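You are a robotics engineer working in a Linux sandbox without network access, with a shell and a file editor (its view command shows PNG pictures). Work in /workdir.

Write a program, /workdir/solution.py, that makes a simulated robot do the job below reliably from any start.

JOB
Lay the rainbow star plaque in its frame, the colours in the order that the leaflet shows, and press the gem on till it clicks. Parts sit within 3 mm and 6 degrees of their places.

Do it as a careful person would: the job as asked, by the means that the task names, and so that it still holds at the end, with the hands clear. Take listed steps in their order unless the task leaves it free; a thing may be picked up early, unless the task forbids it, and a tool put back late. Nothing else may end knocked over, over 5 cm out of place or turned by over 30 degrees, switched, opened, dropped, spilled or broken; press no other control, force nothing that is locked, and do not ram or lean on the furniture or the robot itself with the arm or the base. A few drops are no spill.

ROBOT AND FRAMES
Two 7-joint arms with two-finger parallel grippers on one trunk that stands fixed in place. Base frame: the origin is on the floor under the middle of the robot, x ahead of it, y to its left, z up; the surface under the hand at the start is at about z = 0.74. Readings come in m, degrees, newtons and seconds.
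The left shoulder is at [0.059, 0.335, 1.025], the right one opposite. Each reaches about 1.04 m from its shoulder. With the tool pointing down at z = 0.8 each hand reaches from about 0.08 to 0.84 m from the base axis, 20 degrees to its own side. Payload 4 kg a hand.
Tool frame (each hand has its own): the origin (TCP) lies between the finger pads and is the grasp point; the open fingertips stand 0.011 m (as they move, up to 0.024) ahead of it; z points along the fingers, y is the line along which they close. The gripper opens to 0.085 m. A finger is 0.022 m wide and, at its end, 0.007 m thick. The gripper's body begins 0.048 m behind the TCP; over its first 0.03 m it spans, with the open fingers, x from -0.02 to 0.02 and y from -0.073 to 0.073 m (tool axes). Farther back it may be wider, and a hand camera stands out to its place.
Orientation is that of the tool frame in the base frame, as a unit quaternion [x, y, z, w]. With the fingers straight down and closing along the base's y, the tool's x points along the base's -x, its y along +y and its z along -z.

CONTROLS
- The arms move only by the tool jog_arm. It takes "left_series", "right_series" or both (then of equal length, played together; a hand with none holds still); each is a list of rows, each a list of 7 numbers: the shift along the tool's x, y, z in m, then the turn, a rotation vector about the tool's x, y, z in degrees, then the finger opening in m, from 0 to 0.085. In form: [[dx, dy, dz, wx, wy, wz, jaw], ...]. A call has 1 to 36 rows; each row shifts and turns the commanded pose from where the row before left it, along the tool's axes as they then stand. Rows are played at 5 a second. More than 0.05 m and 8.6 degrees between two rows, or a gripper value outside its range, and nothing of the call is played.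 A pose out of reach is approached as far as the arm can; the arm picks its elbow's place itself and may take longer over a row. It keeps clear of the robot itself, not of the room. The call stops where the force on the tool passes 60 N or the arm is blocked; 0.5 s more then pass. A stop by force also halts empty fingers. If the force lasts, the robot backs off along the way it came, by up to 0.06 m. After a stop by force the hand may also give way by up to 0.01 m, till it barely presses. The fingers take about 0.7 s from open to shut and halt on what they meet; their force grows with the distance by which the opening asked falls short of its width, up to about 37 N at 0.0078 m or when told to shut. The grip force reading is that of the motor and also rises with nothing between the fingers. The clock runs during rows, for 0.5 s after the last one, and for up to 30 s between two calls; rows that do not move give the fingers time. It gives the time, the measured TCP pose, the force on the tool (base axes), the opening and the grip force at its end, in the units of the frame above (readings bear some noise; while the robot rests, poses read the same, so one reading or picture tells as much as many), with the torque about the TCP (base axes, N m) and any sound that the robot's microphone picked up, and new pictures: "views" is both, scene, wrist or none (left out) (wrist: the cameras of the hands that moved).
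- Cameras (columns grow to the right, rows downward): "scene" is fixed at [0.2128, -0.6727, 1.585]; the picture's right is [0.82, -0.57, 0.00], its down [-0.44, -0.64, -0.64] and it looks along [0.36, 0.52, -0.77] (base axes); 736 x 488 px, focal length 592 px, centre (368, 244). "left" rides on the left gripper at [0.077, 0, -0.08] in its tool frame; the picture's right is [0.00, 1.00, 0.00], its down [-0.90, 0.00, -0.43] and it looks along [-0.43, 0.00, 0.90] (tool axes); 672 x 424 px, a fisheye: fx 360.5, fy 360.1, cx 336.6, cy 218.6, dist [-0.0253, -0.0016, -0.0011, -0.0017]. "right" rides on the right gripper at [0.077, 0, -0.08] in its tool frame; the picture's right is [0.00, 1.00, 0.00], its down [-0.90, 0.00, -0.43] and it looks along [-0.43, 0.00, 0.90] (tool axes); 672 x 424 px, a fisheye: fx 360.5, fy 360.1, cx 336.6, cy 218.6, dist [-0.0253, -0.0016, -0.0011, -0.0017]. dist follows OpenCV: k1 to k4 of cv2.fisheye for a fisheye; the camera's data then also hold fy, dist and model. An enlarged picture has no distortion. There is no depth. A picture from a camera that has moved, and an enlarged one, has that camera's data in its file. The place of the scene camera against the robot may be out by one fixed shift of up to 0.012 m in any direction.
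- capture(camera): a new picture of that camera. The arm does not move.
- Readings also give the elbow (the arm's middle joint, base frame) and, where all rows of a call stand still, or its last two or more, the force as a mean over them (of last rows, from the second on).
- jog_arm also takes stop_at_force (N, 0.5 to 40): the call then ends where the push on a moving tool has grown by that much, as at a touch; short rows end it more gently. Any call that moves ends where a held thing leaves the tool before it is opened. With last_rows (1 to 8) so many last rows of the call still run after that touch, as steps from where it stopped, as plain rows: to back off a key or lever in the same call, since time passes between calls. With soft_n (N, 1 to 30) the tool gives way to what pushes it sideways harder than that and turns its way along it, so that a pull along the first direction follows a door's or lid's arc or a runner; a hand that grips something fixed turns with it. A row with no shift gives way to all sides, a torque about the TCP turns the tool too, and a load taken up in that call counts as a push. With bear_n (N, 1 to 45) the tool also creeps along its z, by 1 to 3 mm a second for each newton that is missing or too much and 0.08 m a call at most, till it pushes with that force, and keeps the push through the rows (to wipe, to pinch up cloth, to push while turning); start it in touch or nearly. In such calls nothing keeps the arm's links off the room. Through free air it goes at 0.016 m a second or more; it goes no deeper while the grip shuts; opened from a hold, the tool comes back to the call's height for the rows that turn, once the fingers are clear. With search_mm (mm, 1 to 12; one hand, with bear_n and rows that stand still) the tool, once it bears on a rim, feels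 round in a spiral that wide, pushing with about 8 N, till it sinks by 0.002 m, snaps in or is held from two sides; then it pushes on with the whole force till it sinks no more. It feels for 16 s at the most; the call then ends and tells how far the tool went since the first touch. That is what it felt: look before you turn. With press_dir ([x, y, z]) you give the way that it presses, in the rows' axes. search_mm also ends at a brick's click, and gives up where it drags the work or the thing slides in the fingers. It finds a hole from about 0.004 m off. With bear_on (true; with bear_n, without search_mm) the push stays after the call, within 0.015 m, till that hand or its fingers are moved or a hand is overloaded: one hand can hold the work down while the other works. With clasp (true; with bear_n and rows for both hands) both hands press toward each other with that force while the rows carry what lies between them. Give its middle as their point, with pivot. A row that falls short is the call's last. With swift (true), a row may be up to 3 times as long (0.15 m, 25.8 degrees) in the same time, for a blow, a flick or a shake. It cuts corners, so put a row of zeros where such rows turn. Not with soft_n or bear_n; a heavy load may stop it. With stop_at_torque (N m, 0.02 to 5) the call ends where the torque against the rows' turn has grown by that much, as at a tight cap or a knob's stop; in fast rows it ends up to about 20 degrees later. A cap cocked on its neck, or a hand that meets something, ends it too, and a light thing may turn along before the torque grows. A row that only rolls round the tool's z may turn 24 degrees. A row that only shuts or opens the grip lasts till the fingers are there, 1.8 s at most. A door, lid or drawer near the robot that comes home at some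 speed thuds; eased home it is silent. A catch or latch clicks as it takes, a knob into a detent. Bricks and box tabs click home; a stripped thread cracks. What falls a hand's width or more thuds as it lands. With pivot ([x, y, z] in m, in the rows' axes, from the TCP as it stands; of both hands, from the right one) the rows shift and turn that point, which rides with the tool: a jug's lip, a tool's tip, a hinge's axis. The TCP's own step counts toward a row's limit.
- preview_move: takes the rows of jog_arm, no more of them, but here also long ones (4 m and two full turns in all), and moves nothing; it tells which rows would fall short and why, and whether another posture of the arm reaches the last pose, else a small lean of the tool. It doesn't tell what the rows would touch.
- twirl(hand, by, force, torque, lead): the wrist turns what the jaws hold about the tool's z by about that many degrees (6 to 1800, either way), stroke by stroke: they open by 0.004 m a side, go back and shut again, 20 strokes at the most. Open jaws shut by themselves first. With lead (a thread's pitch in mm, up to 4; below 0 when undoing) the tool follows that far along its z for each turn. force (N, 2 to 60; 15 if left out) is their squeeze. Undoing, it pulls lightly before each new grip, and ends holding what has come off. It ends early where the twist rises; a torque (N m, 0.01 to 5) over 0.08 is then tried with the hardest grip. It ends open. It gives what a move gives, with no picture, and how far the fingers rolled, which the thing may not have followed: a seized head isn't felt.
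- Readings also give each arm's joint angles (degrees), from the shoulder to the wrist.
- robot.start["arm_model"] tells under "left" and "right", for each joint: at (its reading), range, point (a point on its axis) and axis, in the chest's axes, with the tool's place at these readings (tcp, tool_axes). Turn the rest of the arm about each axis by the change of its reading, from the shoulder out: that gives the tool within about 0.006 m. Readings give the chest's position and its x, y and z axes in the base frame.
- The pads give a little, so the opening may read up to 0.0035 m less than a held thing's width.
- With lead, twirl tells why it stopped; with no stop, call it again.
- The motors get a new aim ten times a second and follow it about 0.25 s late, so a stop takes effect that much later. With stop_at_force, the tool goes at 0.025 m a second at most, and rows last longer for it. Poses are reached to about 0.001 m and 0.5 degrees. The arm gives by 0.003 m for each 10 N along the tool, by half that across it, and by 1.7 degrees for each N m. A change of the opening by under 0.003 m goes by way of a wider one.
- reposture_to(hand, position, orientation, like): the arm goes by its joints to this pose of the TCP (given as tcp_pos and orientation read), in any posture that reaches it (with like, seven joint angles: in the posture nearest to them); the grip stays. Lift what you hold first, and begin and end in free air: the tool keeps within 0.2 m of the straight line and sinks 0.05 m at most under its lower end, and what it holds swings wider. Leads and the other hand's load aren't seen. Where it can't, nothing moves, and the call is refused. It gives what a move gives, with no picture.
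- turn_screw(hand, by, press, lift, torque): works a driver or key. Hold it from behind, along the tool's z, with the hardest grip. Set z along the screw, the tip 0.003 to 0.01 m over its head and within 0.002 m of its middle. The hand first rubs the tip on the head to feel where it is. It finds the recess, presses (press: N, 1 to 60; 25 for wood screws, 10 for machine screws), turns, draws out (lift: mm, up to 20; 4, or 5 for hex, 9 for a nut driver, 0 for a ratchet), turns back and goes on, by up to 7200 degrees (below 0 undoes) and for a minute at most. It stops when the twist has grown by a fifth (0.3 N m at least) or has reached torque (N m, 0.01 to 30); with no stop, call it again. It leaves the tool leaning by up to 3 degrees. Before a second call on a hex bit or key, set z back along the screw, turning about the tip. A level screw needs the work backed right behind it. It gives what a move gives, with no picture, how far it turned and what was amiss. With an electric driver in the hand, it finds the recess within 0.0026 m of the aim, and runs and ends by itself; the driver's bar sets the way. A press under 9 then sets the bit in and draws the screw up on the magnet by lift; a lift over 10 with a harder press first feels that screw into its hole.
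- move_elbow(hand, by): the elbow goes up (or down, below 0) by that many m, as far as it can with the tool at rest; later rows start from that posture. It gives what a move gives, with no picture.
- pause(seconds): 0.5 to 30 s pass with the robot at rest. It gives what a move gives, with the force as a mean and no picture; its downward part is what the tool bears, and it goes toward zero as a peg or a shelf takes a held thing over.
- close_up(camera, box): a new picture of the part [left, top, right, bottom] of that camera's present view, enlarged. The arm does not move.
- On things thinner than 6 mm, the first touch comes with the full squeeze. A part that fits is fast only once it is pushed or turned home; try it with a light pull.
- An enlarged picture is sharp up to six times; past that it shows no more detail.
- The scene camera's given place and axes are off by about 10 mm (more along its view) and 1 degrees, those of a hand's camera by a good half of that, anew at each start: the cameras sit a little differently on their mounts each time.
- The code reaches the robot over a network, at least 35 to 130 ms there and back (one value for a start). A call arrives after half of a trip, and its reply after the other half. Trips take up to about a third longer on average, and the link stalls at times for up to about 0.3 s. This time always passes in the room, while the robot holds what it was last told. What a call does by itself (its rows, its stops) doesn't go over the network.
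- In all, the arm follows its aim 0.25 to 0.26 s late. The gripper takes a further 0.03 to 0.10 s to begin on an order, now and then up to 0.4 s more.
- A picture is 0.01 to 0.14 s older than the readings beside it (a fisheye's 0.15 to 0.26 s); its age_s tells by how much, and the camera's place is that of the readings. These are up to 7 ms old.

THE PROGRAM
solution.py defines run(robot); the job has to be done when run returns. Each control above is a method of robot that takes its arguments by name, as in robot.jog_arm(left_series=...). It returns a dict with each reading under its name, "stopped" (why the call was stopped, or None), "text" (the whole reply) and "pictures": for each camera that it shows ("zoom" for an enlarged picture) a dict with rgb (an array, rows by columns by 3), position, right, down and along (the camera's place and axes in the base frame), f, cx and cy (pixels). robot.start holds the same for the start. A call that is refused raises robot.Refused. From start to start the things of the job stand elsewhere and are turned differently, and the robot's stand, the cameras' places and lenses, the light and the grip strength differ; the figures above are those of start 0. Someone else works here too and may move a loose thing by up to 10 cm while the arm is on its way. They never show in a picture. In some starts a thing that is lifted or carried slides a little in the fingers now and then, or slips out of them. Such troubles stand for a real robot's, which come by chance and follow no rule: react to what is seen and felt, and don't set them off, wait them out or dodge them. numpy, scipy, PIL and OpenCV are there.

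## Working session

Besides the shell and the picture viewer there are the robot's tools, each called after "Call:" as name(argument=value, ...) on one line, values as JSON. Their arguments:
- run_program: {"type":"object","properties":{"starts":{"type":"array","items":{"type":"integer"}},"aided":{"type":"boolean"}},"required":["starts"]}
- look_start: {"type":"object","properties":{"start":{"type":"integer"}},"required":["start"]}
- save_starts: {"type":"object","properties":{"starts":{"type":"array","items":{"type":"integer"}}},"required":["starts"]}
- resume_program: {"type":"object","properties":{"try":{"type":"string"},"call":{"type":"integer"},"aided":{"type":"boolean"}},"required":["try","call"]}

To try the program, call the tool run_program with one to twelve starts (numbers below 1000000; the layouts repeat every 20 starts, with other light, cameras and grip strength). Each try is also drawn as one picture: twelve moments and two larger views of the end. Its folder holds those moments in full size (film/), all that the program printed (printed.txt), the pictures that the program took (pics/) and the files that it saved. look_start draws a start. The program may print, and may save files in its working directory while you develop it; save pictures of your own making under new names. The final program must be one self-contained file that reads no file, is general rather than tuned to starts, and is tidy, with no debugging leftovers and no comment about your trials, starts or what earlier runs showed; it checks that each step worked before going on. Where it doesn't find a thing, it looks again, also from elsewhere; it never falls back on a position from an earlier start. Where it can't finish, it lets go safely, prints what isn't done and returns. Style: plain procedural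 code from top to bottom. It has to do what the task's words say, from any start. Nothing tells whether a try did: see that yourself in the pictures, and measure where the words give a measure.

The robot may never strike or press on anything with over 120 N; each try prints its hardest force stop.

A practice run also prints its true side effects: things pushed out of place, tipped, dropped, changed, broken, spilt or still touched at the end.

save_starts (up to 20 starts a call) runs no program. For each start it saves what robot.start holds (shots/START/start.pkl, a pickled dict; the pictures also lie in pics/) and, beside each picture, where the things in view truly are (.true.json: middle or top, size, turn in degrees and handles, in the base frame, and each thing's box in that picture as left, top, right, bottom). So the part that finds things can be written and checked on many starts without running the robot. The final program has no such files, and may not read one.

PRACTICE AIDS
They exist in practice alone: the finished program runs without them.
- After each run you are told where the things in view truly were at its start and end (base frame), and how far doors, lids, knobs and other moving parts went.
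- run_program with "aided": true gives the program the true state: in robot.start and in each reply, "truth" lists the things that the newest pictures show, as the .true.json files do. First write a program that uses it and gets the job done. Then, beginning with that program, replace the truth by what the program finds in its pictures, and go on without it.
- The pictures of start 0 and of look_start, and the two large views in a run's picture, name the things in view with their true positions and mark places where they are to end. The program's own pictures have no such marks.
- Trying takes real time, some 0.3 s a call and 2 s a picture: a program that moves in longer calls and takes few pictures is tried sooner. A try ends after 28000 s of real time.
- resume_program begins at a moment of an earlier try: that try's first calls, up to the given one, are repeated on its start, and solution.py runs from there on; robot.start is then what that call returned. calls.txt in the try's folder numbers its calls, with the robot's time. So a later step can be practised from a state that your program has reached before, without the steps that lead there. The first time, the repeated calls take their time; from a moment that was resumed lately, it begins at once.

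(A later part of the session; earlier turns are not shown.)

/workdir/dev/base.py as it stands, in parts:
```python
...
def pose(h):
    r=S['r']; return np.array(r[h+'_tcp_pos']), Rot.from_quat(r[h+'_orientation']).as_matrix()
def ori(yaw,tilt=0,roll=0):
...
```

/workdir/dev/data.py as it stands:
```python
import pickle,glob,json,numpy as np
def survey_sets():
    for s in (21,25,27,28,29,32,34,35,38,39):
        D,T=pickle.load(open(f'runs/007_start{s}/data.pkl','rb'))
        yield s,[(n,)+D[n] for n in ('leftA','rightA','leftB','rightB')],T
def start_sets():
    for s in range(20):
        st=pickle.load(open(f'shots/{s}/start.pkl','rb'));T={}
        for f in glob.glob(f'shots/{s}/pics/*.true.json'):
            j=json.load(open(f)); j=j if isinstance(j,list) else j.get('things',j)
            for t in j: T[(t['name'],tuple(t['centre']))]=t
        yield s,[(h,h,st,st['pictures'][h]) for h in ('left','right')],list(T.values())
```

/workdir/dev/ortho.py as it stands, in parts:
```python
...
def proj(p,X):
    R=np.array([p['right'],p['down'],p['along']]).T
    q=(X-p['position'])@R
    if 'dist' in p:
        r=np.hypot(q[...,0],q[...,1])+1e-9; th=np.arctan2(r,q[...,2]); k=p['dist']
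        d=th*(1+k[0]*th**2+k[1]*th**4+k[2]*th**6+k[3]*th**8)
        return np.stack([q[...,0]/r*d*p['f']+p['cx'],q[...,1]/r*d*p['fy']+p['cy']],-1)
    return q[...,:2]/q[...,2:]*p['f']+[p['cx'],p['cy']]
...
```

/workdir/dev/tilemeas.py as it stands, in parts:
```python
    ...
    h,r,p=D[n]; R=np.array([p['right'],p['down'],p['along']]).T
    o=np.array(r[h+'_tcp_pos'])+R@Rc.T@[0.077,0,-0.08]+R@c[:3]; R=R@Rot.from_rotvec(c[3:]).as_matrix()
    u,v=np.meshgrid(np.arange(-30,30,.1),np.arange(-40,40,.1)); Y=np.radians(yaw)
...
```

```bash
cd /workdir; mkdir -p src; cat > src/a_head.py <<'E'
"""Lay the rainbow star plaque in its frame and press the gem on.

The hand cameras survey the table, read the leaflet and are calibrated on the frame.
Each part is then picked up, measured in the fingers, lowered by touch and checked.
Lengths are in metres, angles in degrees.
"""
import itertools
from types import SimpleNamespace

import cv2
import numpy as np
from scipy.ndimage import gaussian_filter1d, map_coordinates
from scipy.optimize import least_squares
from scipy.spatial.transform import Rotation

SIDE = {"left": 1, "right": -1}

TABLE = 0.740
FLOOR = TABLE + 0.010
RIM = TABLE + 0.015
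PIN_TOP = TABLE + 0.038
FRAME_OUTER, FRAME_INNER = 0.0814, 0.0696
STAR_RADIUS, WHITE_RADIUS = 0.03464, 0.060
TILE_WIDTH, GEM_WIDTH = 0.0341, 0.026
TILE = np.array([[0.031, -0.0018], [0.031, 0.0018], [0, 0.0197],
                 [-0.031, 0.0018], [-0.031, -0.0018], [0, -0.0197]])
LEAFLET_LEAN, LEAFLET_HEIGHT, LEAFLET_DEPTH = 27.0, 0.27, 0.20

HUES = {"red": (0, 12), "orange": (26, 11), "yellow": (55, 16), "green": (115, 30),
        "blue": (215, 25), "purple": (275, 25), "pink": (330, 14)}
RAINBOW = [colour for colour in HUES if colour != "pink"]
HEIGHT = {"white": 0.013, "pink": 0.016, **dict.fromkeys(RAINBOW, 0.021)}

MAP_ORIGIN, MAP_SIZE, PLAN_STEP = np.array([0.15, -0.70]), np.array([0.96, 1.40]), 0.002


# ---------------------------------------------------------------- geometry

def turn(axis, angle):
    return Rotation.from_euler(axis, angle, degrees=True).as_matrix()


def heading(angle):
    return np.array([np.cos(np.radians(angle)), np.sin(np.radians(angle)), 0.0])


def bearing(vector):
    return np.degrees(np.arctan2(vector[1], vector[0]))


def wrap(angle, period=360.0):
    return (angle + period / 2) % period - period / 2


def polygon(apothem, sides):
    angles = (np.arange(sides) + 0.5) * 360 / sides
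    return np.array([heading(a)[:2] for a in angles]) * apothem / np.cos(np.pi / sides)


def solid(*rings):
    """Corners of a body made of (outline, height) rings, the top ring first."""
    return np.array([[[x, y, z] for x, y in outline] for outline, z in rings])


def shape_of(kind):
    """Corners of a thing, about the middle of its underside."""
    if kind == "frame":
        return solid((polygon(FRAME_OUTER, 6), RIM - TABLE), (polygon(FRAME_OUTER, 6), 0))
    if kind == "pink":
        wall = polygon(GEM_WIDTH / 2 - 0.0003, 12)
        return solid((wall * 0.6, HEIGHT[kind]), (wall, 0.009), (wall, 0))
    return solid((TILE, HEIGHT[kind]), (TILE, 0))


def placed(points, place):
    """Points of a thing in the base frame; a place is x, y, z of its underside and its turn."""
    return points @ turn("z", place[3]).T + place[:3]


def within(frame, place):
    """A place given in the frame's own axes, in the base frame."""
    return np.r_[placed(place[:3], frame), frame[3] + place[3]]


def relative(frame, place):
    return np.r_[(place[:3] - frame[:3]) @ turn("z", frame[3]), place[3] - frame[3]]


def gap(a, b):
    return float(np.hypot(a[0] - b[0], a[1] - b[1]))
E
cat > src/b_vision.py <<'E'


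# ---------------------------------------------------------------- pictures

def picture_axes(picture):
    axes = np.array([picture["right"], picture["down"], picture["along"]], float).T
    return Rotation.from_matrix(axes).as_matrix()


def make_arm(hand, start):
    picture = start["pictures"][hand]
    tool = Rotation.from_quat(start[hand + "_orientation"]).as_matrix()
    return SimpleNamespace(
        hand=hand, shoulder=np.array(start["chest position"]) + start["arm_model"][hand]["point"][1],
        camera_place=(np.array(picture["position"]) - start[hand + "_tcp_pos"]) @ tool,
        camera_axes=tool.T @ picture_axes(picture), lens=picture, mount=np.zeros(6), cast=np.ones(3),
        aim=None, jaw=0.0, reading=start)


def make_view(arm, picture):
    """A picture with the pose of the tool that took it."""
    return SimpleNamespace(arm=arm, picture=picture, tcp=np.array(arm.reading[arm.hand + "_tcp_pos"]),
                           tool=picture_axes(picture) @ arm.camera_axes.T,
                           rgb=picture["rgb"].astype(np.float32) / 255)


def camera_pose(view):
    arm = view.arm
    axes = view.tool @ arm.camera_axes
    return (view.tcp + view.tool @ arm.camera_place + axes @ arm.mount[:3],
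            axes @ Rotation.from_rotvec(arm.mount[3:]).as_matrix())


def project(view, points):
    origin, axes = camera_pose(view)
    rays, lens = (points - origin) @ axes, view.picture
    if "dist" not in lens:
        return rays[..., :2] / np.maximum(rays[..., 2:], 1e-6) * lens["f"] + [lens["cx"], lens["cy"]]
    across = np.hypot(rays[..., 0], rays[..., 1]) + 1e-9
    angle = np.minimum(np.arctan2(across, rays[..., 2]), 1.3)
    bent = angle * np.polyval([*lens["dist"][::-1], 1.0], angle ** 2)
    return rays[..., :2] * (bent / across)[..., None] * [lens["f"], lens["fy"]] + [lens["cx"], lens["cy"]]


def cast_on(view, points, z):
    """Where the lines of sight through points meet the level z."""
    origin = camera_pose(view)[0]
    return (origin + (points - origin) * (z - origin[2]) / (points[..., 2:] - origin[2]))[..., :2]


def colours_at(view, points):
    """White-balanced colours at a grid of points; black where the picture doesn't show them."""
    pixels = project(view, points).astype(np.float32)
    return cv2.remap(view.rgb / view.arm.cast.astype(np.float32), pixels[..., 0], pixels[..., 1], cv2.INTER_LINEAR)


def map_grid(step, z):
    x, y = (origin + step * np.arange(round(size / step)) for origin, size in zip(MAP_ORIGIN, MAP_SIZE))
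    return np.stack(np.broadcast_arrays(x[:, None], y[None, :], z), -1)


def fill(layer, corners, step, value=1):
    """Paint the convex hull of corners into a layer whose first cell lies at zero."""
    hull = cv2.convexHull(np.round(corners[:, 1::-1] / step * 16).astype(np.int32))
    return cv2.fillConvexPoly(layer, hull, value, shift=4)


def disc(radius):
    return cv2.getStructuringElement(cv2.MORPH_ELLIPSE, (2 * radius + 1, 2 * radius + 1))


def balance_white(view):
    """Take the camera's colour cast from the table, which is grey and fills most of the view."""
    view.arm.cast = np.ones(3)
    colours = colours_at(view, map_grid(0.01, TABLE)[10:60, 40:100]).reshape(-1, 3)
    colours = colours[colours.min(1) > 0.2]
    view.arm.cast = np.median(colours / colours.mean(1, keepdims=True), 0)


def colour_masks(rgb):
    hue, saturation, value = cv2.split(cv2.cvtColor(rgb, cv2.COLOR_RGB2HSV))
    strong = (saturation > 0.27) & (value > 0.12)
    masks = {colour: strong & (abs(wrap(hue - middle)) < spread) for colour, (middle, spread) in HUES.items()}
    masks["brown"] = (saturation > 0.22) & (abs(hue - 18) < 11)
    masks["pale"] = (saturation < 0.2) & (value > 0.25)
    masks["grey"] = (saturation < 0.1) & (value > 0.25)
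    masks["dark"] = value < 0.25
    masks["strong"] = (saturation > 0.32) & (value > 0.12)
    return masks


def plan_view(view, z):
    """The picture redrawn as seen from straight above, with its colour masks."""
    rgb = colours_at(view, map_grid(PLAN_STEP, z))
    masks = colour_masks(rgb)
    light = cv2.GaussianBlur(rgb.min(2), (0, 0), 0.7)
    around = cv2.morphologyEx(light, cv2.MORPH_OPEN, disc(13))
    masks["white"] = masks["pale"] & (light > 1.14 * around) & (around > 0.15)
    return rgb, masks


# ---------------------------------------------------------------- fitting edges

def edge_samples(view, corners, spacing, top_only=False):
    """Weights that give points, and directions, along the visible edges of a convex body."""
    flat, ring = corners.reshape(-1, 3), corners.shape[1]
    loops = [np.arange(ring)]
    if not top_only:
        loops.append(cv2.convexHull(project(view, flat).astype(np.float32), returnPoints=False)[:, 0])
    pairs = {tuple(sorted(pair)) for loop in loops for pair in zip(loop, np.roll(loop, 1))}
    unit, points, along = np.eye(len(flat)), [], []
    for a, b in sorted(pairs):
        count = max(1, int(np.linalg.norm(flat[a] - flat[b]) / spacing))
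        for share in (np.arange(count) + 1) / (count + 1):
            points.append(unit[a] + share * (unit[b] - unit[a]))
            along.append(unit[b] - unit[a])
    return np.array(points), np.array(along)


def find_edges(view, corners, reach, top_only=False):
    """Search across each visible edge of a body, up to reach, for the sharpest change of colour."""
    flat = corners.reshape(-1, 3)
    weights, along = edge_samples(view, corners, np.ptp(flat[:, :2]  - flat[:, :2].mean(0)) / 24, top_only)
    points = weights @ flat
    pixels = project(view, points)
    tangents = project(view, points + 0.01 * along @ flat) - pixels
    tangents /= np.linalg.norm(tangents, axis=1, keepdims=True)
    normals = tangents[:, ::-1] * [1, -1]
    scale = view.picture["f"] / np.linalg.norm(points.mean(0) - camera_pose(view)[0])
    blur = max(0.6, 0.0002 * scale)
    step, span = blur / 2, max(reach * scale, 1.5)
    offsets = np.arange(-span - 3 * blur, span + 3 * blur, step)
    grid = (pixels[:, None, None] + offsets[:, None, None] * normals[:, None, None]
            + np.linspace(-2, 2, 5)[:, None] * blur * tangents[:, None, None])
    profile = np.stack([map_coordinates(view.rgb[..., c], [grid[..., 1], grid[..., 0]], order=1).mean(2)
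                        for c in range(3)], -1)
    change = np.linalg.norm(gaussian_filter1d(profile, 2, axis=1, order=1), axis=2) * 5
    peak = (change[:, 1:-1] > change[:, :-2]) & (change[:, 1:-1] >= change[:, 2:]) & (abs(offsets[1:-1]) <= span)
    best = np.argmax(change[:, 1:-1] * peak * (1 - 0.5 * (offsets[1:-1] / span) ** 2).clip(0), 1) + 1
    before, top, after = (change[np.arange(len(best)), best + k] for k in (-1, 0, 1))
    shift = offsets[best] + step * 0.5 * (before - after) / np.minimum(before - 2 * top + after, -1e-9)
    size = np.array(view.rgb.shape[1::-1]) - 1
    seen = peak.any(1) & (top > 0.012) & ((grid > 0) & (grid < size)).all((1, 2, 3))
    return SimpleNamespace(view=view, weights=weights[seen], normals=normals[seen], scale=scale, sought=len(seen),
                           pixels=(pixels + shift[:, None] * normals)[seen])


def misfit(edges, corners):
    """How far, in millimetres, the found edge points lie off a body's edges."""
    pixels = project(edges.view, edges.weights @ corners.reshape(-1, 3))
    return ((pixels - edges.pixels) * edges.normals).sum(1) / edges.scale * 1000


def fit_body(view, corners_at, guess, spread, reaches, top_only=False):
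    """Adjust the numbers that place a body till its edges lie on the picture's.

    Returns them, with the share of the edges that were seen where they belong."""
    guess, spread = np.array(guess, float), np.array(spread, float)
    change = np.zeros(len(guess))
    for reach in reaches:
        edges = find_edges(view, corners_at(guess + change * spread), reach, top_only)
        if len(edges.pixels) < 8:
            return guess, 0.0
        blur = max(0.2, 250 * reach, 400 / edges.scale)

        def errors(trial):
            off = misfit(edges, corners_at(guess + trial * spread)) / blur
            return np.r_[np.sign(off) * np.sqrt(np.log1p(off ** 2)), trial]

        change = least_squares(errors, change, method="lm", diff_step=None, max_nfev=25 * len(guess)).x
    found = guess + change * spread
    return found, float((abs(misfit(edges, corners_at(found))) < 2 * blur).sum() / edges.sought)


def fit_flat(view, kind, place, reaches, top_only=False):
    """Fit a thing that lies flat at a known height."""
    shape = shape_of(kind)
    found, share = fit_body(view, lambda v: placed(shape, np.array([v[0], v[1], place[2], v[2]])),
                            np.delete(place, 2), [0.005, 0.005, 8], reaches, top_only)
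    return np.insert(found, 2, place[2]), share


# ---------------------------------------------------------------- finding things

def find_frame(view):
    """The frame's place from its brown rim, or None."""
    brown = plan_view(view, RIM)[1]["brown"].astype(np.float32)
    best = (0, None)
    for angle in range(-30, 30, 5):
        bands = [fill(np.zeros((121, 121), np.float32), polygon(apothem, 6) @ turn("z", angle)[:2, :2].T + 0.12,
                      PLAN_STEP) for apothem in (0.058, 0.064, FRAME_INNER, FRAME_OUTER - 0.001, 0.090, 0.100)]
        inside, rim, outside = (outer - inner for inner, outer in zip(bands[::2], bands[1::2]))
        score = cv2.filter2D(brown, -1, rim / rim.sum() - outside / outside.sum() - 0.3 * inside / inside.sum(),
                             borderType=cv2.BORDER_CONSTANT)
        cell = np.unravel_index(score.argmax(), score.shape)
        if score[cell] > best[0]:
            best = (score[cell], np.r_[MAP_ORIGIN + np.array(cell) * PLAN_STEP, TABLE, angle])
    if best[0] < 0.5:
        return None
    place, share = fit_flat(view, "frame", best[1], (0.005, 0.003, 0.002))
    return place if share > 0.3 else best[1]


def match_blob(view, kind, cells, z, level):
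    """The place of a part lying at height z whose outline covers a blob best, and the overlap."""
    shape = shape_of(kind)[:1] if kind == "white" else shape_of(kind)
    shape = shape.reshape(-1, 3)
    middle = MAP_ORIGIN + cells.mean(0) * PLAN_STEP
    corner = cells.mean(0).astype(int) - 40
    blob = np.zeros((81, 81), np.uint8)
    blob[tuple((cells - corner).clip(0, 80).T)] = 1
    centre = cast_on(view, np.r_[middle, level], z + shape[:, 2].mean())
    best = (None, 0.0)
    for angle in [0] if kind == "pink" else range(0, 180, 6):
        place = np.r_[centre, z, angle]
        outline = cast_on(view, placed(shape, place), level) - MAP_ORIGIN - corner * PLAN_STEP
        drawn = fill(np.zeros_like(blob), outline, PLAN_STEP)
        overlap = (drawn & blob).sum() / (drawn | blob).sum()
        if overlap > best[1]:
            best = (place, overlap)
    return best


def find_parts(view, leaflets):
    """The tiles and the gem that lie flat on the table, each with a score for how well it was seen."""
    level = TABLE + 0.011
    masks = plan_view(view, level)[1]
    origin = camera_pose(view)[0]
    parts = []
    for kind in HEIGHT:
        mask = cv2.morphologyEx(masks[kind].astype(np.uint8), cv2.MORPH_OPEN, disc(2))
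        count, labels, stats, _ = cv2.connectedComponentsWithStats(mask)
        for label in range(1, count):
            if not (90 if kind == "pink" else 200) < stats[label, cv2.CC_STAT_AREA] < 1000:
                continue
            blob = (labels == label).astype(np.uint8)
            place, overlap = match_blob(view, kind, np.argwhere(blob), TABLE, level)
            around = cv2.dilate(blob, disc(7)) > cv2.dilate(blob, disc(3))
            if overlap < 0.65 or masks["grey"][around].mean() < 0.3 or any(behind(l, place) for l in leaflets):
                continue
            fitted, share = fit_flat(view, kind, place, (0.003, 0.002, 0.001))
            if share > 0.4:
                parts.append(SimpleNamespace(kind=kind, place=fitted, overlap=overlap, share=share,
                                             score=overlap * share / np.linalg.norm(fitted[:3] - origin)))
    return parts


def find_leaflets(view):
    """The foot edges of standing leaflets, each as its right and left end."""
    rgb, masks = plan_view(view, TABLE + 0.004)
    light = cv2.blur(np.log(rgb[..., 0] + 0.02), (5, 1))
    beyond = np.maximum(np.roll(light, -2, 0), np.roll(light, -3, 0))
    before = np.max([np.roll(light, k, 0) for k in (2, 4, 6)], 0)
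    edge = (beyond - before > 0.1) & np.roll(masks["pale"], -3, 0) & (before > -1.4)
    edge = cv2.morphologyEx(edge.astype(np.uint8), cv2.MORPH_CLOSE, np.ones((1, 9), np.uint8))
    edge = cv2.morphologyEx(edge, cv2.MORPH_OPEN, np.ones((1, 15), np.uint8))
    count, labels, stats, _ = cv2.connectedComponentsWithStats(edge)
    leaflets = []
    for label in range(1, count):
        if stats[label, cv2.CC_STAT_WIDTH] * PLAN_STEP > 0.12:
            x, y = (MAP_ORIGIN + np.argwhere(labels == label) * PLAN_STEP).T
            line, ends = np.polyfit(y, x, 1), np.array([y.min(), y.max()])
            if abs(line[0]) < 0.3 and np.std(x - np.polyval(line, y)) < 0.005:
                leaflets.append(np.c_[np.polyval(line, ends), ends, [TABLE, TABLE]])
    return leaflets


def leaflet_axes(leaflet):
    """Unit vectors along a leaflet's foot and away from its reader, and its width."""
    width = gap(*leaflet)
    along = (leaflet[1] - leaflet[0]) / width
    return along, np.cross(along, [0, 0, 1.0]), width


def behind(leaflet, place):
    along, away, width = leaflet_axes(leaflet)
    offset = place[:3] - leaflet[0]
    return 0 < offset @ along < width and offset @ away > 0


def read_colours(view, leaflet):
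    """The colours of the printed star, clockwise from its top, and how evenly they ring the gem."""
    along, away, width = leaflet_axes(leaflet)
    up = away * np.sin(np.radians(LEAFLET_LEAN)) + [0, 0, np.cos(np.radians(LEAFLET_LEAN))]
    rows, columns = np.meshgrid(np.arange(0, 0.14, 0.001), np.arange(0, width, 0.001), indexing="ij")
    masks = colour_masks(colours_at(view, leaflet[0] + rows[..., None] * up + columns[..., None] * along))
    upward, leftward = np.mgrid[-20:21, -20:21]
    ring = (abs(np.hypot(upward, leftward) - 15) < 4).astype(np.float32)
    shares = [cv2.filter2D(masks[c].astype(np.float32), -1, ring / ring.sum(), borderType=cv2.BORDER_CONSTANT)
              for c in RAINBOW]
    score = np.min(shares, 0) * 6
    row, column = np.unravel_index(score.argmax(), score.shape)
    clock = {}
    for colour in RAINBOW:
        patch = np.pad(masks[colour], 20)[row:row + 41, column:column + 41] * ring
        clock[colour] = (bearing([(patch * upward).sum(), -(patch * leftward).sum()]) + 30) % 360
    return score[row, column], sorted(RAINBOW, key=clock.get)
E
cat > dev/t_survey.py <<'E'
import sys,time;sys.path.insert(0,'dev')
from data import *
exec(open('src/a_head.py').read()+open('src/b_vision.py').read())
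np.set_printoptions(suppress=True,linewidth=200,precision=3)
NM={'white':'low diamond tile','pink':'centre gem'}
for s,V,T in list(survey_sets()):
    st=pickle.load(open(f'shots/{s%20}/start.pkl','rb'))
    arms={h:make_arm(h,st) for h in SIDE}; views=[]; t0=time.time()
    for n,h,r,p in V:
        arms[h].reading=r; v=make_view(arms[h],p); views.append(v)
        if n[-1]=='A': balance_white(v)
    F=[t for t in T if t['name']=='plaque frame'][0]
    print('==',s,F['centre'],wrap(F['yaw']+90,60),[(t['centre'],t['yaw']) for t in T if t['name']=='leaflet'])
    L=[l for v in views for l in find_leaflets(v)]
    print(' leaflets',[l[:,:2].round(3).ravel().tolist() for l in L])
    print(' order',sorted([(round(float(a),2),''.join(c[0] for c in b)) for v in views for l in L for a,b in [read_colours(v,l)] if a>.1])[::-1])
    print(' frames',[find_frame(v) for v in views])
    seen=set()
    for v in views:
        o=[]
        for p in find_parts(v,L):
            c=[t for t in T if t['name']==NM.get(p.kind,'tall diamond tile')]; t=min(c,key=lambda t:gap(t['centre'],p.place))
            e=gap(t['centre'],p.place); a=wrap(t['yaw']-p.place[3],180) if p.kind!='pink' else 0
            if e<.025: seen.add(tuple(t['centre']))
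            o.append(f"{p.kind[:2]} {e*1000:.0f}/{a:.0f} {p.overlap:.2f} {p.share:.2f}"+(f' FALSE{p.place}' if e>.025 else ''))
        print('  ',' | '.join(o))
    print(' missed',[(t['name'],t['centre']) for t in T if ('tile' in t['name'] or 'gem' in t['name']) and tuple(t['centre']) not in seen],time.time()-t0)
E
python3 dev/t_survey.py
```

```text
== 21 [0.674, -0.04, 0.759] -7.0 [([0.899, -0.017, 0.873], -91.0)]
 leaflets [[0.233, -0.344, 0.239, 0.044], [0.442, 0.308, 0.443, 0.698], [0.814, -0.264, 0.811, -0.13], [0.812, 0.024, 0.811, 0.174], [0.846, 0.354, 0.845, 0.516], [0.249, -0.7, 0.253, -0.448], [0.257, -0.122, 0.253, 0.002], [0.585, -0.7, 0.586, -0.518], [0.69, -0.7, 0.692, -0.58], [0.705, -0.7, 0.706, -0.516], [0.806, -0.224, 0.809, -0.06], [0.849, 0.366, 0.852, 0.622], [0.445, 0.396, 0.444, 0.582], [0.66, 0.512, 0.663, 0.67], [0.758, -0.128, 0.767, -0.008], [0.805, -0.258, 0.807, 0.18], [0.844, 0.356, 0.843, 0.698], [1.067, -0.7, 1.064, -0.47], [0.586, -0.7, 0.584, -0.516], [0.705, -0.7, 0.706, -0.512], [0.796, -0.7, 0.792, -0.436], [0.807, -0.224, 0.813, 0.196], [0.851, 0.368, 0.852, 0.552], [0.87, -0.7, 0.887, -0.482], [1.059, 0.362, 1.051, 0.482], [1.057, -0.518, 1.057, -0.304]]
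 order [(0.79, 'roygbp'), (0.79, 'roygbp'), (0.79, 'roygbp'), (0.79, 'roygbp'), (0.79, 'roygbp'), (0.78, 'roygbp'), (0.76, 'roygbp'), (0.74, 'roygbp'), (0.72, 'roygbp'), (0.72, 'roygbp'), (0.71, 'roygbp'), (0.71, 'roygbp'), (0.71, 'roygbp'), (0.68, 'roygbp'), (0.68, 'roygbp'), (0.67, 'roygbp'), (0.67, 'roygbp')]
 frames [array([ 0.676, -0.063,  0.74 , -5.989]), array([ 0.68 , -0.043,  0.74 , -6.73 ]), array([ 0.672, -0.054,  0.74 , -6.913]), array([ 0.682, -0.041,  0.74 , -6.725])]
   wh 13/1 0.82 0.86 | re 15/-1 0.92 0.98 | ye 13/0 0.93 0.94 | bl 14/0 0.90 0.97
   wh 5/1 0.90 0.93 | pi 5/0 0.69 0.83 | re 7/2 0.88 0.87 | ye 9/-1 0.88 0.97 | bl 8/-0 0.83 0.98
   wh 9/0 0.81 0.73 | re 11/-0 0.93 1.00 | ye 10/1 0.92 0.85 | bl 11/0 0.90 0.94
   wh 10/1 0.81 0.95 | wh 7/0 0.91 0.72 | pi 6/0 0.69 0.85 | re 8/1 0.91 0.90 | ye 9/-1 0.93 0.98 | bl 8/-0 0.84 0.97
 missed [('low diamond tile', [0.489, -0.067, 0.746]), ('tall diamond tile', [0.633, -0.286, 0.75]), ('low diamond tile', [0.492, 0.028, 0.746]), ('low diamond tile', [0.518, -0.233, 0.746]), ('tall diamond tile', [0.735, -0.262, 0.75]), ('low diamond tile', [0.645, -0.208, 0.746]), ('tall diamond tile', [0.482, -0.152, 0.75])] 7.845931768417358
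== 25 [0.664, -0.08, 0.759] 0.0 [([0.865, -0.059, 0.873], -89.0)]
 leaflets [[0.237, -0.35, 0.238, 0.038], [0.434, 0.268, 0.435, 0.698], [0.759, -0.268, 0.756, -0.056], [0.824, 0.314, 0.826, 0.516], [1.018, -0.656, 1.013, -0.49], [0.254, -0.7, 0.254, -0.426], [0.591, -0.7, 0.588, -0.572], [0.713, -0.7, 0.71, -0.564], [0.765, 0.03, 0.764, 0.152], [0.778, -0.268, 0.777, -0.088], [0.84, 0.318, 0.839, 0.596], [0.439, 0.424, 0.439, 0.564], [0.651, 0.466, 0.655, 0.624], [0.762, -0.268, 0.752, 0.15], [0.829, 0.316, 0.831, 0.698], [1.026, -0.69, 1.021, -0.492], [0.594, -0.7, 0.591, -0.572], [0.712, -0.7, 0.709, -0.564], [0.78, -0.272, 0.764, 0.15], [0.799, -0.7, 0.799, -0.486], [0.84, 0.314, 0.839, 0.554], [1.062, -0.592, 1.061, -0.34]]
 order [(0.8, 'roygbp'), (0.79, 'roygbp'), (0.79, 'roygbp'), (0.78, 'roygbp'), (0.76, 'roygbp'), (0.76, 'roygbp'), (0.76, 'roygbp'), (0.75, 'roygbp'), (0.75, 'roygbp'), (0.74, 'roygbp'), (0.63, 'roygbp'), (0.62, 'roygbp'), (0.59, 'roygbp'), (0.59, 'roygbp'), (0.58, 'roygbp'), (0.57, 'roygbp')]
 frames [array([ 0.646, -0.067,  0.74 ,  0.12 ]), array([ 0.666, -0.083,  0.74 ,  0.855]), array([ 0.653, -0.07 ,  0.74 , -0.094]), array([ 0.668, -0.083,  0.74 ,  0.459])]
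   wh 9/0 0.91 0.62 | wh 11/-0 0.89 0.76 | wh 13/-0 0.94 0.87 | ye 12/-0 0.91 0.75 | bl 14/2 0.81 0.84
   wh 8/-0 0.86 0.94 | wh 6/-1 0.90 0.93 | wh 6/-0 0.84 0.92 | re 4/1 0.91 0.86 | ye 7/-1 0.92 0.90 | bl 5/-2 0.85 0.95
   wh 7/-1 0.93 0.76 | wh 9/1 0.91 0.76 | re 11/-2 0.88 0.73 | ye 8/-0 0.93 0.76 | bl 9/-0 0.83 0.78
   wh 8/-2 0.89 0.80 | wh 7/-0 0.85 0.82 | re 5/0 0.89 0.90 | ye 8/-1 0.93 0.91 | bl 7/-2 0.86 0.91
 missed [('low diamond tile', [0.524, -0.043, 0.746]), ('tall diamond tile', [0.428, -0.019, 0.75]), ('low diamond tile', [0.606, -0.323, 0.746]), ('tall diamond tile', [0.779, -0.345, 0.75]), ('low diamond tile', [0.695, -0.243, 0.746]), ('tall diamond tile', [0.521, -0.26, 0.75]), ('centre gem', [0.511, -0.134, 0.748])] 6.410475015640259
== 27 [0.664, -0.13, 0.759] 0.0 [([0.896, -0.107, 0.873], -89.0)]
 leaflets [[0.243, -0.344, 0.242, 0.046], [0.444, 0.214, 0.441, 0.698], [0.678, 0.42, 0.678, 0.58], [0.766, -0.206, 0.765, -0.082], [0.82, -0.342, 0.817, -0.112], [0.856, 0.268, 0.855, 0.538], [1.075, -0.7, 1.073, -0.552], [0.233, -0.7, 0.237, -0.52], [0.438, 0.196, 0.439, 0.37], [0.795, -0.33, 0.792, -0.084], [0.835, 0.252, 0.837, 0.61], [1.042, -0.638, 1.038, -0.51], [0.439, 0.414, 0.437, 0.698], [0.662, 0.426, 0.662, 0.588], [0.758, -0.206, 0.758, -0.086], [0.814, -0.332, 0.807, 0.096], [0.85, 0.27, 0.849, 0.698], [0.442, 0.202, 0.443, 0.334], [0.776, -0.7, 0.777, -0.548], [0.786, -0.7, 0.786, -0.578], [0.794, -0.328, 0.791, 0.09], [0.836, 0.254, 0.838, 0.542], [1.041, -0.7, 1.039, -0.57], [1.042, 0.222, 1.047, 0.378]]
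 order [(0.82, 'roygbp'), (0.82, 'roygbp'), (0.82, 'roygbp'), (0.81, 'roygbp'), (0.8, 'roygbp'), (0.8, 'roygbp'), (0.79, 'roygbp'), (0.79, 'roygbp'), (0.79, 'roygbp'), (0.79, 'roygbp'), (0.79, 'roygbp'), (0.79, 'roygbp'), (0.79, 'roygbp'), (0.77, 'roygbp'), (0.68, 'roygbp'), (0.64, 'roygbp'), (0.63, 'roygbp'), (0.61, 'roygbp'), (0.6, 'roygbp'), (0.14, 'roygbp')]
 frames [array([ 0.671, -0.139,  0.74 ,  0.588]), array([ 0.656, -0.142,  0.74 , -0.369]), array([ 0.666, -0.138,  0.74 ,  0.289]), array([ 0.655, -0.141,  0.74 , -0.439])]
   wh 6/0 0.94 0.67 | wh 21/-1 0.86 0.94 | or 18/0 0.94 1.00 | ye 10/-0 0.94 0.99
   wh 17/1 0.82 0.96 | wh 17/0 0.90 0.86 | or 15/-0 0.91 1.00 | ye 19/2 0.92 0.98 | gr 14/0 0.81 0.98 | bl 21/-2 0.89 0.96
   wh 3/-0 0.97 0.72 | wh 19/-2 0.89 0.87 | or 17/-1 0.79 0.66 | ye 5/1 0.93 1.00
   wh 13/2 0.87 0.94 | wh 15/0 0.86 0.92 | or 13/1 0.92 0.97 | ye 16/2 0.91 0.99 | gr 11/1 0.84 1.00 | bl 18/-0 0.88 0.97
 missed [('low diamond tile', [0.61, 0.025, 0.746]), ('tall diamond tile', [0.36, -0.064, 0.75]), ('low diamond tile', [0.742, 0.01, 0.746]), ('low diamond tile', [0.456, -0.166, 0.746]), ('low diamond tile', [0.704, -0.296, 0.746]), ('tall diamond tile', [0.532, -0.251, 0.75]), ('centre gem', [0.547, -0.114, 0.748])] 6.266698360443115
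== 28 [0.694, 0.097, 0.759] -8.0 [([0.911, 0.097, 0.873], -89.0)]
 leaflets [[0.197, -0.35, 0.196, -0.212], [0.249, -0.346, 0.246, 0.062], [0.443, 0.424, 0.439, 0.698], [0.713, -0.52, 0.711, -0.398], [0.8, -0.584, 0.797, -0.336], [0.809, -0.59, 0.808, -0.448], [0.823, 0.066, 0.819, 0.312], [0.89, -0.66, 0.908, -0.438], [1.061, -0.51, 1.058, -0.288], [0.243, -0.7, 0.247, -0.49], [0.247, -0.076, 0.247, 0.08], [0.584, -0.674, 0.582, -0.426], [0.704, -0.674, 0.704, -0.55], [0.79, -0.506, 0.79, -0.338], [0.816, 0.1, 0.815, 0.306], [0.844, 0.466, 0.845, 0.624], [0.441, 0.426, 0.439, 0.698], [0.798, -0.532, 0.798, -0.34], [0.826, -0.116, 0.816, 0.312], [0.844, 0.476, 0.843, 0.698], [0.886, -0.61, 0.896, -0.442], [1.063, -0.54, 1.063, -0.246], [0.701, -0.676, 0.702, -0.418], [0.775, 0.024, 0.789, 0.144], [0.79, -0.7, 0.79, -0.338], [0.82, -0.112, 0.815, 0.306], [0.867, -0.584, 0.884, -0.368]]
 order [(0.8, 'roygbp'), (0.8, 'roygbp'), (0.8, 'roygbp'), (0.8, 'roygbp'), (0.79, 'roygbp'), (0.79, 'roygbp'), (0.79, 'roygbp'), (0.78, 'roygbp'), (0.78, 'roygbp'), (0.78, 'roygbp'), (0.78, 'roygbp'), (0.72, 'roygbp'), (0.43, 'proygb'), (0.18, 'proygb')]
 frames [array([ 0.699,  0.101,  0.74 , -7.291]), array([ 0.695,  0.094,  0.74 , -8.361]), array([ 0.697,  0.1  ,  0.74 , -7.314]), array([ 0.695,  0.094,  0.74 , -8.124])]
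   wh 3/-0 0.94 0.84 | wh 6/-0 0.84 0.81 | re 4/-0 0.91 1.00 | ye 6/-1 0.93 0.97 | bl 8/-1 0.93 0.98
   wh 5/0 0.78 0.92 | re 6/0 0.86 0.98 | ye 5/1 0.91 1.00 | bl 6/0 0.85 0.98
   pi 2/0 0.77 0.76 | re 3/0 0.93 0.94 | ye 5/-1 0.93 0.97 | bl 7/-1 0.93 0.91
   wh 4/1 0.80 0.92 | wh 156/-90 0.65 0.42 FALSE[ 0.745  0.377  0.74  -1.036] | pi 3/0 0.72 0.88 | re 4/-0 0.88 0.98 | ye 4/0 0.92 0.96 | bl 5/-0 0.88 0.99
 missed [('low diamond tile', [0.443, 0.062, 0.746]), ('tall diamond tile', [0.565, -0.225, 0.75]), ('low diamond tile', [0.702, -0.098, 0.746]), ('tall diamond tile', [0.858, -0.252, 0.75]), ('low diamond tile', [0.389, -0.008, 0.746]), ('low diamond tile', [0.772, -0.176, 0.746]), ('tall diamond tile', [0.555, -0.047, 0.75])] 6.500712871551514
== 29 [0.715, 0.05, 0.759] 23.0 [([0.967, -0.009, 0.873], -93.0)]
 leaflets [[0.289, -0.342, 0.288, 0.328], [0.483, 0.368, 0.479, 0.698], [0.837, -0.614, 0.837, -0.384], [0.864, 0.042, 0.869, 0.208], [0.3, -0.7, 0.292, 0.036], [0.645, -0.7, 0.642, -0.474], [0.84, 0.328, 0.83, 0.454], [0.872, -0.204, 0.875, -0.022], [0.89, 0.434, 0.887, 0.646], [0.486, 0.368, 0.484, 0.698], [0.838, -0.562, 0.833, -0.382], [0.858, -0.21, 0.868, 0.172], [1.093, -0.57, 1.089, -0.368], [0.644, -0.7, 0.638, -0.474], [0.75, -0.674, 0.747, -0.538], [0.765, -0.7, 0.761, -0.468], [0.838, 0.326, 0.829, 0.45], [0.853, -0.7, 0.847, -0.384], [0.871, -0.182, 0.882, 0.218], [0.891, 0.432, 0.888, 0.594]]
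 order [(0.8, 'roygbp'), (0.79, 'roygbp'), (0.79, 'roygbp'), (0.79, 'roygbp'), (0.79, 'roygbp'), (0.76, 'roygbp'), (0.75, 'roygbp'), (0.75, 'roygbp'), (0.71, 'roygbp')]
 frames [array([ 0.707,  0.055,  0.74 , 23.251]), array([ 0.715,  0.056,  0.74 , 23.696]), array([ 0.706,  0.054,  0.74 , 24.033]), array([ 0.715,  0.053,  0.74 , 23.52 ])]
   bl 14/-2 0.86 0.76
   bl 10/-2 0.91 1.00
   bl 12/-1 0.87 0.81
   bl 7/-2 0.91 0.95
 missed [('low diamond tile', [0.488, 0.145, 0.746]), ('tall diamond tile', [0.618, 0.257, 0.75]), ('low diamond tile', [0.718, 0.24, 0.746]), ('tall diamond tile', [0.494, -0.008, 0.75]), ('low diamond tile', [0.491, 0.214, 0.746]), ('tall diamond tile', [0.887, 0.27, 0.75]), ('low diamond tile', [0.521, -0.186, 0.746]), ('tall diamond tile', [0.432, -0.118, 0.75]), ('low diamond tile', [0.673, -0.204, 0.746]), ('low diamond tile', [0.505, -0.279, 0.746]), ('tall diamond tile', [0.714, -0.111, 0.75]), ('centre gem', [0.52, 0.065, 0.748])] 6.011333465576172
== 32 [0.688, -0.02, 0.759] -6.0 [([0.909, 0.092, 0.873], -87.0)]
 leaflets [[0.251, -0.338, 0.251, 0.088], [0.446, 0.368, 0.445, 0.698], [0.672, 0.576, 0.671, 0.698], [0.794, -0.574, 0.792, -0.386], [0.818, 0.066, 0.805, 0.296], [0.24, -0.7, 0.241, -0.5], [0.576, -0.7, 0.575, -0.48], [0.78, -0.544, 0.783, -0.394], [0.805, 0.058, 0.791, 0.286], [0.832, 0.402, 0.833, 0.602], [0.448, 0.366, 0.448, 0.698], [0.797, -0.528, 0.795, -0.386], [0.831, -0.126, 0.805, 0.298], [0.845, 0.418, 0.845, 0.698], [1.053, -0.594, 1.055, -0.244], [0.694, -0.7, 0.695, -0.472], [0.762, -0.102, 0.773, 0.018], [0.781, -0.7, 0.781, -0.392], [0.816, -0.13, 0.796, 0.284], [0.835, 0.404, 0.838, 0.548], [0.857, -0.642, 0.872, -0.432]]
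 order [(0.81, 'roygbp'), (0.8, 'roygbp'), (0.79, 'roygbp'), (0.79, 'roygbp'), (0.79, 'roygbp'), (0.79, 'roygbp'), (0.79, 'roygbp'), (0.79, 'roygbp'), (0.78, 'roygbp'), (0.78, 'roygbp'), (0.72, 'roygbp'), (0.65, 'roygbp'), (0.63, 'roygbp'), (0.59, 'roygbp')]
 frames [array([ 0.691, -0.017,  0.74 , -6.141]), array([ 0.673, -0.039,  0.74 , -5.881]), array([ 0.692, -0.018,  0.74 , -6.011]), array([ 0.679, -0.034,  0.74 , -6.238])]
   wh 4/0 0.95 0.78 | wh 2/-0 0.85 0.90 | wh 212/-13 0.74 0.48 FALSE[ 0.851 -0.377  0.74  12.393] | re 4/0 0.88 0.98 | ye 2/-0 0.92 0.93 | bl 3/1 0.85 0.85
   wh 19/0 0.90 0.88 | wh 19/0 0.86 0.90 | re 17/-3 0.87 0.90 | ye 21/-0 0.91 0.91 | bl 17/2 0.84 0.96
   wh 4/0 0.91 0.89 | re 5/-0 0.86 0.78 | ye 3/0 0.93 0.94 | bl 5/0 0.86 0.90
   wh 17/-1 0.90 0.84 | wh 17/2 0.87 0.91 | wh 224/62 0.71 0.41 FALSE[ 0.844  0.349  0.74  39.812] | re 15/-1 0.88 0.88 | ye 19/-0 0.90 0.97 | bl 15/2 0.85 0.91
 missed [('tall diamond tile', [0.593, -0.24, 0.75]), ('low diamond tile', [0.509, 0.039, 0.746]), ('low diamond tile', [0.543, -0.133, 0.746]), ('tall diamond tile', [0.724, -0.19, 0.75]), ('low diamond tile', [0.419, -0.249, 0.746]), ('low diamond tile', [0.925, -0.178, 0.746]), ('tall diamond tile', [0.44, -0.137, 0.75]), ('centre gem', [0.786, -0.192, 0.748])] 6.758014678955078
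== 34 [0.68, -0.105, 0.759] -1.0 [([0.886, -0.012, 0.873], -90.0)]
 leaflets [[0.239, -0.348, 0.246, 0.068], [0.442, 0.264, 0.447, 0.698], [0.779, -0.228, 0.78, -0.064], [1.028, -0.68, 1.027, -0.468], [0.24, -0.7, 0.241, -0.512], [0.707, -0.7, 0.705, -0.58], [0.789, -0.23, 0.786, -0.074], [0.832, 0.298, 0.825, 0.59], [0.45, 0.352, 0.453, 0.698], [0.782, -0.224, 0.787, 0.192], [0.842, 0.312, 0.843, 0.698], [1.03, -0.7, 1.031, -0.418], [0.702, -0.7, 0.7, -0.578], [0.788, -0.23, 0.784, 0.188], [0.792, -0.7, 0.791, -0.502], [0.834, 0.3, 0.831, 0.55], [0.869, -0.684, 0.89, -0.558], [1.06, -0.616, 1.056, -0.464]]
 order [(0.81, 'roygbp'), (0.81, 'roygbp'), (0.81, 'roygbp'), (0.8, 'roygbp'), (0.8, 'roygbp'), (0.79, 'roygbp'), (0.77, 'roygbp'), (0.77, 'roygbp'), (0.76, 'roygbp'), (0.75, 'roygbp'), (0.67, 'roygbp'), (0.67, 'roygbp'), (0.63, 'roygbp'), (0.63, 'roygbp'), (0.63, 'roygbp'), (0.63, 'roygbp')]
 frames [array([ 0.667, -0.1  ,  0.74 , -1.546]), array([ 0.677, -0.117,  0.74 , -0.25 ]), array([ 0.673, -0.098,  0.74 , -1.654]), array([ 0.677, -0.116,  0.74 , -0.55 ])]
   wh 4/1 0.88 0.85 | wh 8/-0 0.74 0.65 | wh 179/-31 0.71 0.54 FALSE[  0.782  -0.501   0.74  111.601] | wh 183/51 0.71 0.41 FALSE[ 0.829 -0.471  0.74   6.275] | ye 6/-0 0.91 0.75 | bl 6/2 0.83 0.81
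   wh 16/0 0.80 0.91 | wh 12/-1 0.91 0.90 | wh 17/-1 0.86 0.97 | wh 168/-46 0.80 0.43 FALSE[  0.827   0.205   0.74  148.288] | or 12/-1 0.94 1.00 | ye 18/-0 0.91 0.93 | bl 21/-1 0.87 0.98
   wh 3/-2 0.89 0.75 | ye 1/-1 0.91 0.78 | bl 2/2 0.87 0.80
   wh 12/-0 0.92 0.93 | wh 15/0 0.88 0.81 | wh 180/-33 0.72 0.48 FALSE[ 1.055 -0.391  0.74  89.806] | or 12/-1 0.95 1.00 | ye 15/1 0.90 0.92 | bl 18/-1 0.86 0.94
 missed [('low diamond tile', [0.538, 0.003, 0.746]), ('tall diamond tile', [0.409, -0.111, 0.75]), ('tall diamond tile', [0.429, -0.297, 0.75]), ('low diamond tile', [0.658, -0.258, 0.746]), ('low diamond tile', [0.899, -0.302, 0.746]), ('tall diamond tile', [0.548, -0.118, 0.75]), ('centre gem', [0.778, -0.273, 0.748])] 5.529820680618286
== 35 [0.602, 0.09, 0.759] 6.0 [([0.84, 0.044, 0.873], -88.0)]
 leaflets [[0.185, -0.348, 0.186, -0.154], [0.387, 0.412, 0.388, 0.698], [0.739, -0.536, 0.737, -0.356], [0.74, 0.046, 0.733, 0.242], [0.205, 0.092, 0.208, 0.33], [0.531, -0.658, 0.531, -0.416], [0.648, -0.66, 0.65, -0.412], [0.735, -0.7, 0.734, -0.574], [0.738, -0.468, 0.739, -0.33], [0.745, 0.024, 0.738, 0.246], [0.999, 0.452, 0.996, 0.592], [0.995, -0.342, 0.998, -0.134], [0.737, -0.492, 0.731, -0.352], [0.745, -0.184, 0.732, 0.242], [0.787, 0.462, 0.788, 0.698], [0.997, -0.584, 0.995, -0.37], [0.652, -0.656, 0.653, -0.408], [0.697, 0.03, 0.689, 0.152], [0.739, -0.7, 0.738, -0.33], [0.754, -0.166, 0.742, 0.25], [0.805, -0.566, 0.822, -0.36], [1.002, 0.48, 0.998, 0.602]]
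 order [(0.8, 'roygbp'), (0.79, 'roygbp'), (0.78, 'roygbp'), (0.78, 'roygbp'), (0.77, 'roygbp'), (0.58, 'proygb'), (0.44, 'roygbp'), (0.22, 'roygbp'), (0.2, 'proygb'), (0.16, 'proygb')]
 frames [array([0.596, 0.083, 0.74 , 6.158]), array([0.601, 0.08 , 0.74 , 6.08 ]), array([0.594, 0.084, 0.74 , 6.06 ]), array([0.608, 0.082, 0.74 , 5.981])]
   wh 11/-1 0.92 0.96 | wh 11/0 0.87 0.97 | wh 8/1 0.92 0.85 | pi 13/0 0.67 0.92 | gr 12/1 0.84 0.94
   wh 9/-1 0.88 0.73 | wh 7/2 0.83 0.77 | wh 188/-51 0.71 0.48 FALSE[  0.832   0.357   0.74  141.792] | pi 7/0 0.71 0.70 | gr 5/1 0.77 0.84
   wh 11/-0 0.93 0.78 | gr 11/0 0.86 0.90
   wh 11/-1 0.89 0.88 | wh 14/4 0.66 0.50 | wh 9/1 0.84 0.81 | wh 439/-51 0.69 0.44 FALSE[ 0.707 -0.684  0.74  41.775] | gr 6/2 0.77 0.79
 missed [('low diamond tile', [0.679, 0.249, 0.746]), ('tall diamond tile', [0.594, 0.257, 0.75]), ('tall diamond tile', [0.526, -0.176, 0.75]), ('tall diamond tile', [0.492, 0.25, 0.75]), ('low diamond tile', [0.744, -0.246, 0.746]), ('tall diamond tile', [0.835, 0.32, 0.75]), ('low diamond tile', [0.643, -0.237, 0.746]), ('tall diamond tile', [0.352, 0.115, 0.75])] 5.2678656578063965
== 38 [0.608, 0.082, 0.759] -5.0 [([0.84, 0.157, 0.873], -82.0)]
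 leaflets [[0.192, -0.352, 0.191, -0.142], [0.382, 0.414, 0.382, 0.698], [0.738, 0.054, 0.699, 0.348], [0.72, -0.528, 0.716, -0.316], [0.182, 0.178, 0.18, 0.346], [0.528, -0.656, 0.526, -0.412], [0.631, -0.598, 0.63, -0.468], [0.647, -0.654, 0.646, -0.404], [0.679, 0.018, 0.69, 0.144], [0.746, 0.078, 0.706, 0.36], [0.733, -0.7, 0.732, -0.572], [0.73, -0.458, 0.73, -0.32], [0.74, -0.462, 0.741, -0.34], [0.986, -0.326, 0.987, 0.026], [0.759, -0.06, 0.704, 0.346], [0.725, -0.472, 0.721, -0.318], [0.775, 0.462, 0.778, 0.698], [0.971, -0.526, 0.975, -0.156], [0.634, -0.602, 0.633, -0.47], [0.651, -0.658, 0.648, -0.404], [0.681, 0.02, 0.689, 0.142], [0.765, -0.05, 0.706, 0.372], [0.738, -0.7, 0.732, -0.322], [0.803, -0.562, 0.816, -0.352], [0.992, -0.102, 0.993, 0.02]]
 order [(0.82, 'roygbp'), (0.82, 'roygbp'), (0.82, 'roygbp'), (0.81, 'roygbp'), (0.81, 'roygbp'), (0.8, 'roygbp'), (0.8, 'roygbp'), (0.8, 'roygbp'), (0.78, 'roygbp'), (0.78, 'roygbp'), (0.77, 'roygbp'), (0.77, 'roygbp'), (0.77, 'roygbp'), (0.77, 'roygbp'), (0.77, 'roygbp'), (0.76, 'roygbp'), (0.64, 'roygbp'), (0.64, 'roygbp'), (0.63, 'roygbp'), (0.63, 'roygbp'), (0.63, 'roygbp'), (0.58, 'roygbp')]
 frames [array([ 0.591,  0.089,  0.74 , -4.764]), array([ 0.598,  0.089,  0.74 , -4.945]), array([ 0.6  ,  0.085,  0.74 , -4.911]), array([ 0.599,  0.088,  0.74 , -4.618])]
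   wh 18/-1 0.85 0.73 | wh 24/-2 0.81 0.95 | or 14/-1 0.91 0.83 | ye 11/-1 0.89 0.82 | pu 9/1 0.80 0.87
   wh 11/-0 0.83 0.94 | wh 13/-1 0.91 0.88 | or 10/-1 0.91 0.89 | ye 12/-1 0.89 0.96 | bl 15/-0 0.82 0.91 | pu 11/0 0.78 0.98
   wh 12/0 0.86 0.91 | wh 16/1 0.82 0.95 | or 8/0 0.89 0.85
   wh 9/-1 0.87 0.91 | wh 10/-1 0.91 0.93 | pi 10/0 0.71 0.89 | or 7/-1 0.93 0.77
 missed [('low diamond tile', [0.546, 0.27, 0.746]), ('tall diamond tile', [0.631, 0.248, 0.75]), ('low diamond tile', [0.417, 0.243, 0.746]), ('low diamond tile', [0.534, 0.38, 0.746]), ('tall diamond tile', [0.513, -0.23, 0.75]), ('low diamond tile', [0.811, -0.201, 0.746])] 5.800444602966309
== 39 [0.649, 0.068, 0.759] 3.0 [([0.864, 0.099, 0.873], -88.0)]
 leaflets [[0.218, -0.35, 0.217, -0.046], [0.404, 0.412, 0.4, 0.698], [0.675, -0.502, 0.669, -0.35], [0.767, -0.568, 0.76, -0.336], [0.782, 0.098, 0.769, 0.306], [0.85, -0.634, 0.862, -0.434], [1.026, -0.526, 1.023, -0.354], [0.209, 0.09, 0.213, 0.342], [0.538, -0.674, 0.536, -0.426], [0.656, -0.676, 0.658, -0.422], [0.744, -0.49, 0.744, -0.34], [0.782, 0.02, 0.766, 0.292], [0.799, 0.448, 0.801, 0.576], [1.007, -0.352, 1.007, -0.076], [0.407, 0.544, 0.406, 0.698], [0.761, -0.492, 0.758, -0.338], [0.796, -0.114, 0.77, 0.306], [0.8, 0.468, 0.796, 0.698], [1.03, -0.562, 1.025, -0.24], [0.745, -0.7, 0.746, -0.342], [0.787, -0.118, 0.771, 0.298], [0.815, -0.586, 0.832, -0.372]]
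 order [(0.81, 'roygbp'), (0.8, 'roygbp'), (0.79, 'roygbp'), (0.79, 'roygbp'), (0.79, 'roygbp'), (0.79, 'roygbp'), (0.79, 'roygbp'), (0.77, 'roygbp'), (0.76, 'roygbp'), (0.47, 'roygbp'), (0.47, 'roygbp')]
 frames [array([0.663, 0.072, 0.74 , 3.582]), array([0.653, 0.052, 0.74 , 2.908]), array([0.665, 0.07 , 0.74 , 3.287]), array([0.657, 0.055, 0.74 , 2.29 ])]
   pi 15/0 0.72 0.81 | or 15/-0 0.91 0.99
   pi 17/0 0.67 0.86 | or 15/2 0.88 0.85
   or 16/-0 0.90 0.92
   or 14/2 0.88 0.82
 missed [('low diamond tile', [0.391, 0.252, 0.746]), ('tall diamond tile', [0.583, 0.236, 0.75]), ('low diamond tile', [0.433, 0.155, 0.746]), ('low diamond tile', [0.776, 0.394, 0.746]), ('tall diamond tile', [0.515, 0.317, 0.75]), ('low diamond tile', [0.415, -0.173, 0.746]), ('tall diamond tile', [0.667, -0.253, 0.75]), ('low diamond tile', [0.564, -0.134, 0.746]), ('tall diamond tile', [0.679, 0.266, 0.75]), ('low diamond tile', [0.486, -0.245, 0.746]), ('tall diamond tile', [0.815, -0.247, 0.75])] 4.7704033851623535
```

```bash
cd /workdir; python3 - <<'E'
from PIL import Image
a=Image.open('runs/003_start0/e1.png'); print(a.size)
b=Image.open('pics/s/34_right0.png').rotate(180).crop((510,300,610,400)).resize((672,672),Image.BICUBIC)
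M=Image.new('RGB',(1344,672)); M.paste(a,(0,0)); M.paste(b,(672,0)); M.save('pics/m.png')
E
ls runs/003_start0 runs/003_start0/pics | head -60; grep -n "e1" -B6 dev/explore1.py | head -30
```

```text
(672, 672)
runs/003_start0:
a0.png
a1.png
b0.png
b1.png
c0.png
c1.png
calls.txt
d1.png
e1.png
film
film.png
pics
printed.txt
solution.py

runs/003_start0/pics:
000_left.json
000_left.png
000_right.json
000_right.png
000_scene.json
000_scene.png
003_right.json
003_right.png
004_zoom.json
004_zoom.png
009_right.json
009_right.png
010_zoom.json
010_zoom.png
014_right.json
014_right.png
015_zoom.json
015_zoom.png
017_zoom.json
017_zoom.png
019_zoom.json
019_zoom.png
44-    move(robot,'right',[0.414,-0.237,0.80],ori(0))
45-    cap('right','c0')
46-    z('right',[240,160,440,360],'c1')
47-    move(robot,'right',[0.453,-0.148,0.80],ori(0))
48-    z('right',[240,160,440,360],'d1')
49-    move(robot,'right',[0.453,-0.439,0.80],ori(0))
50:    z('right',[280,190,392,302],'e1')
```

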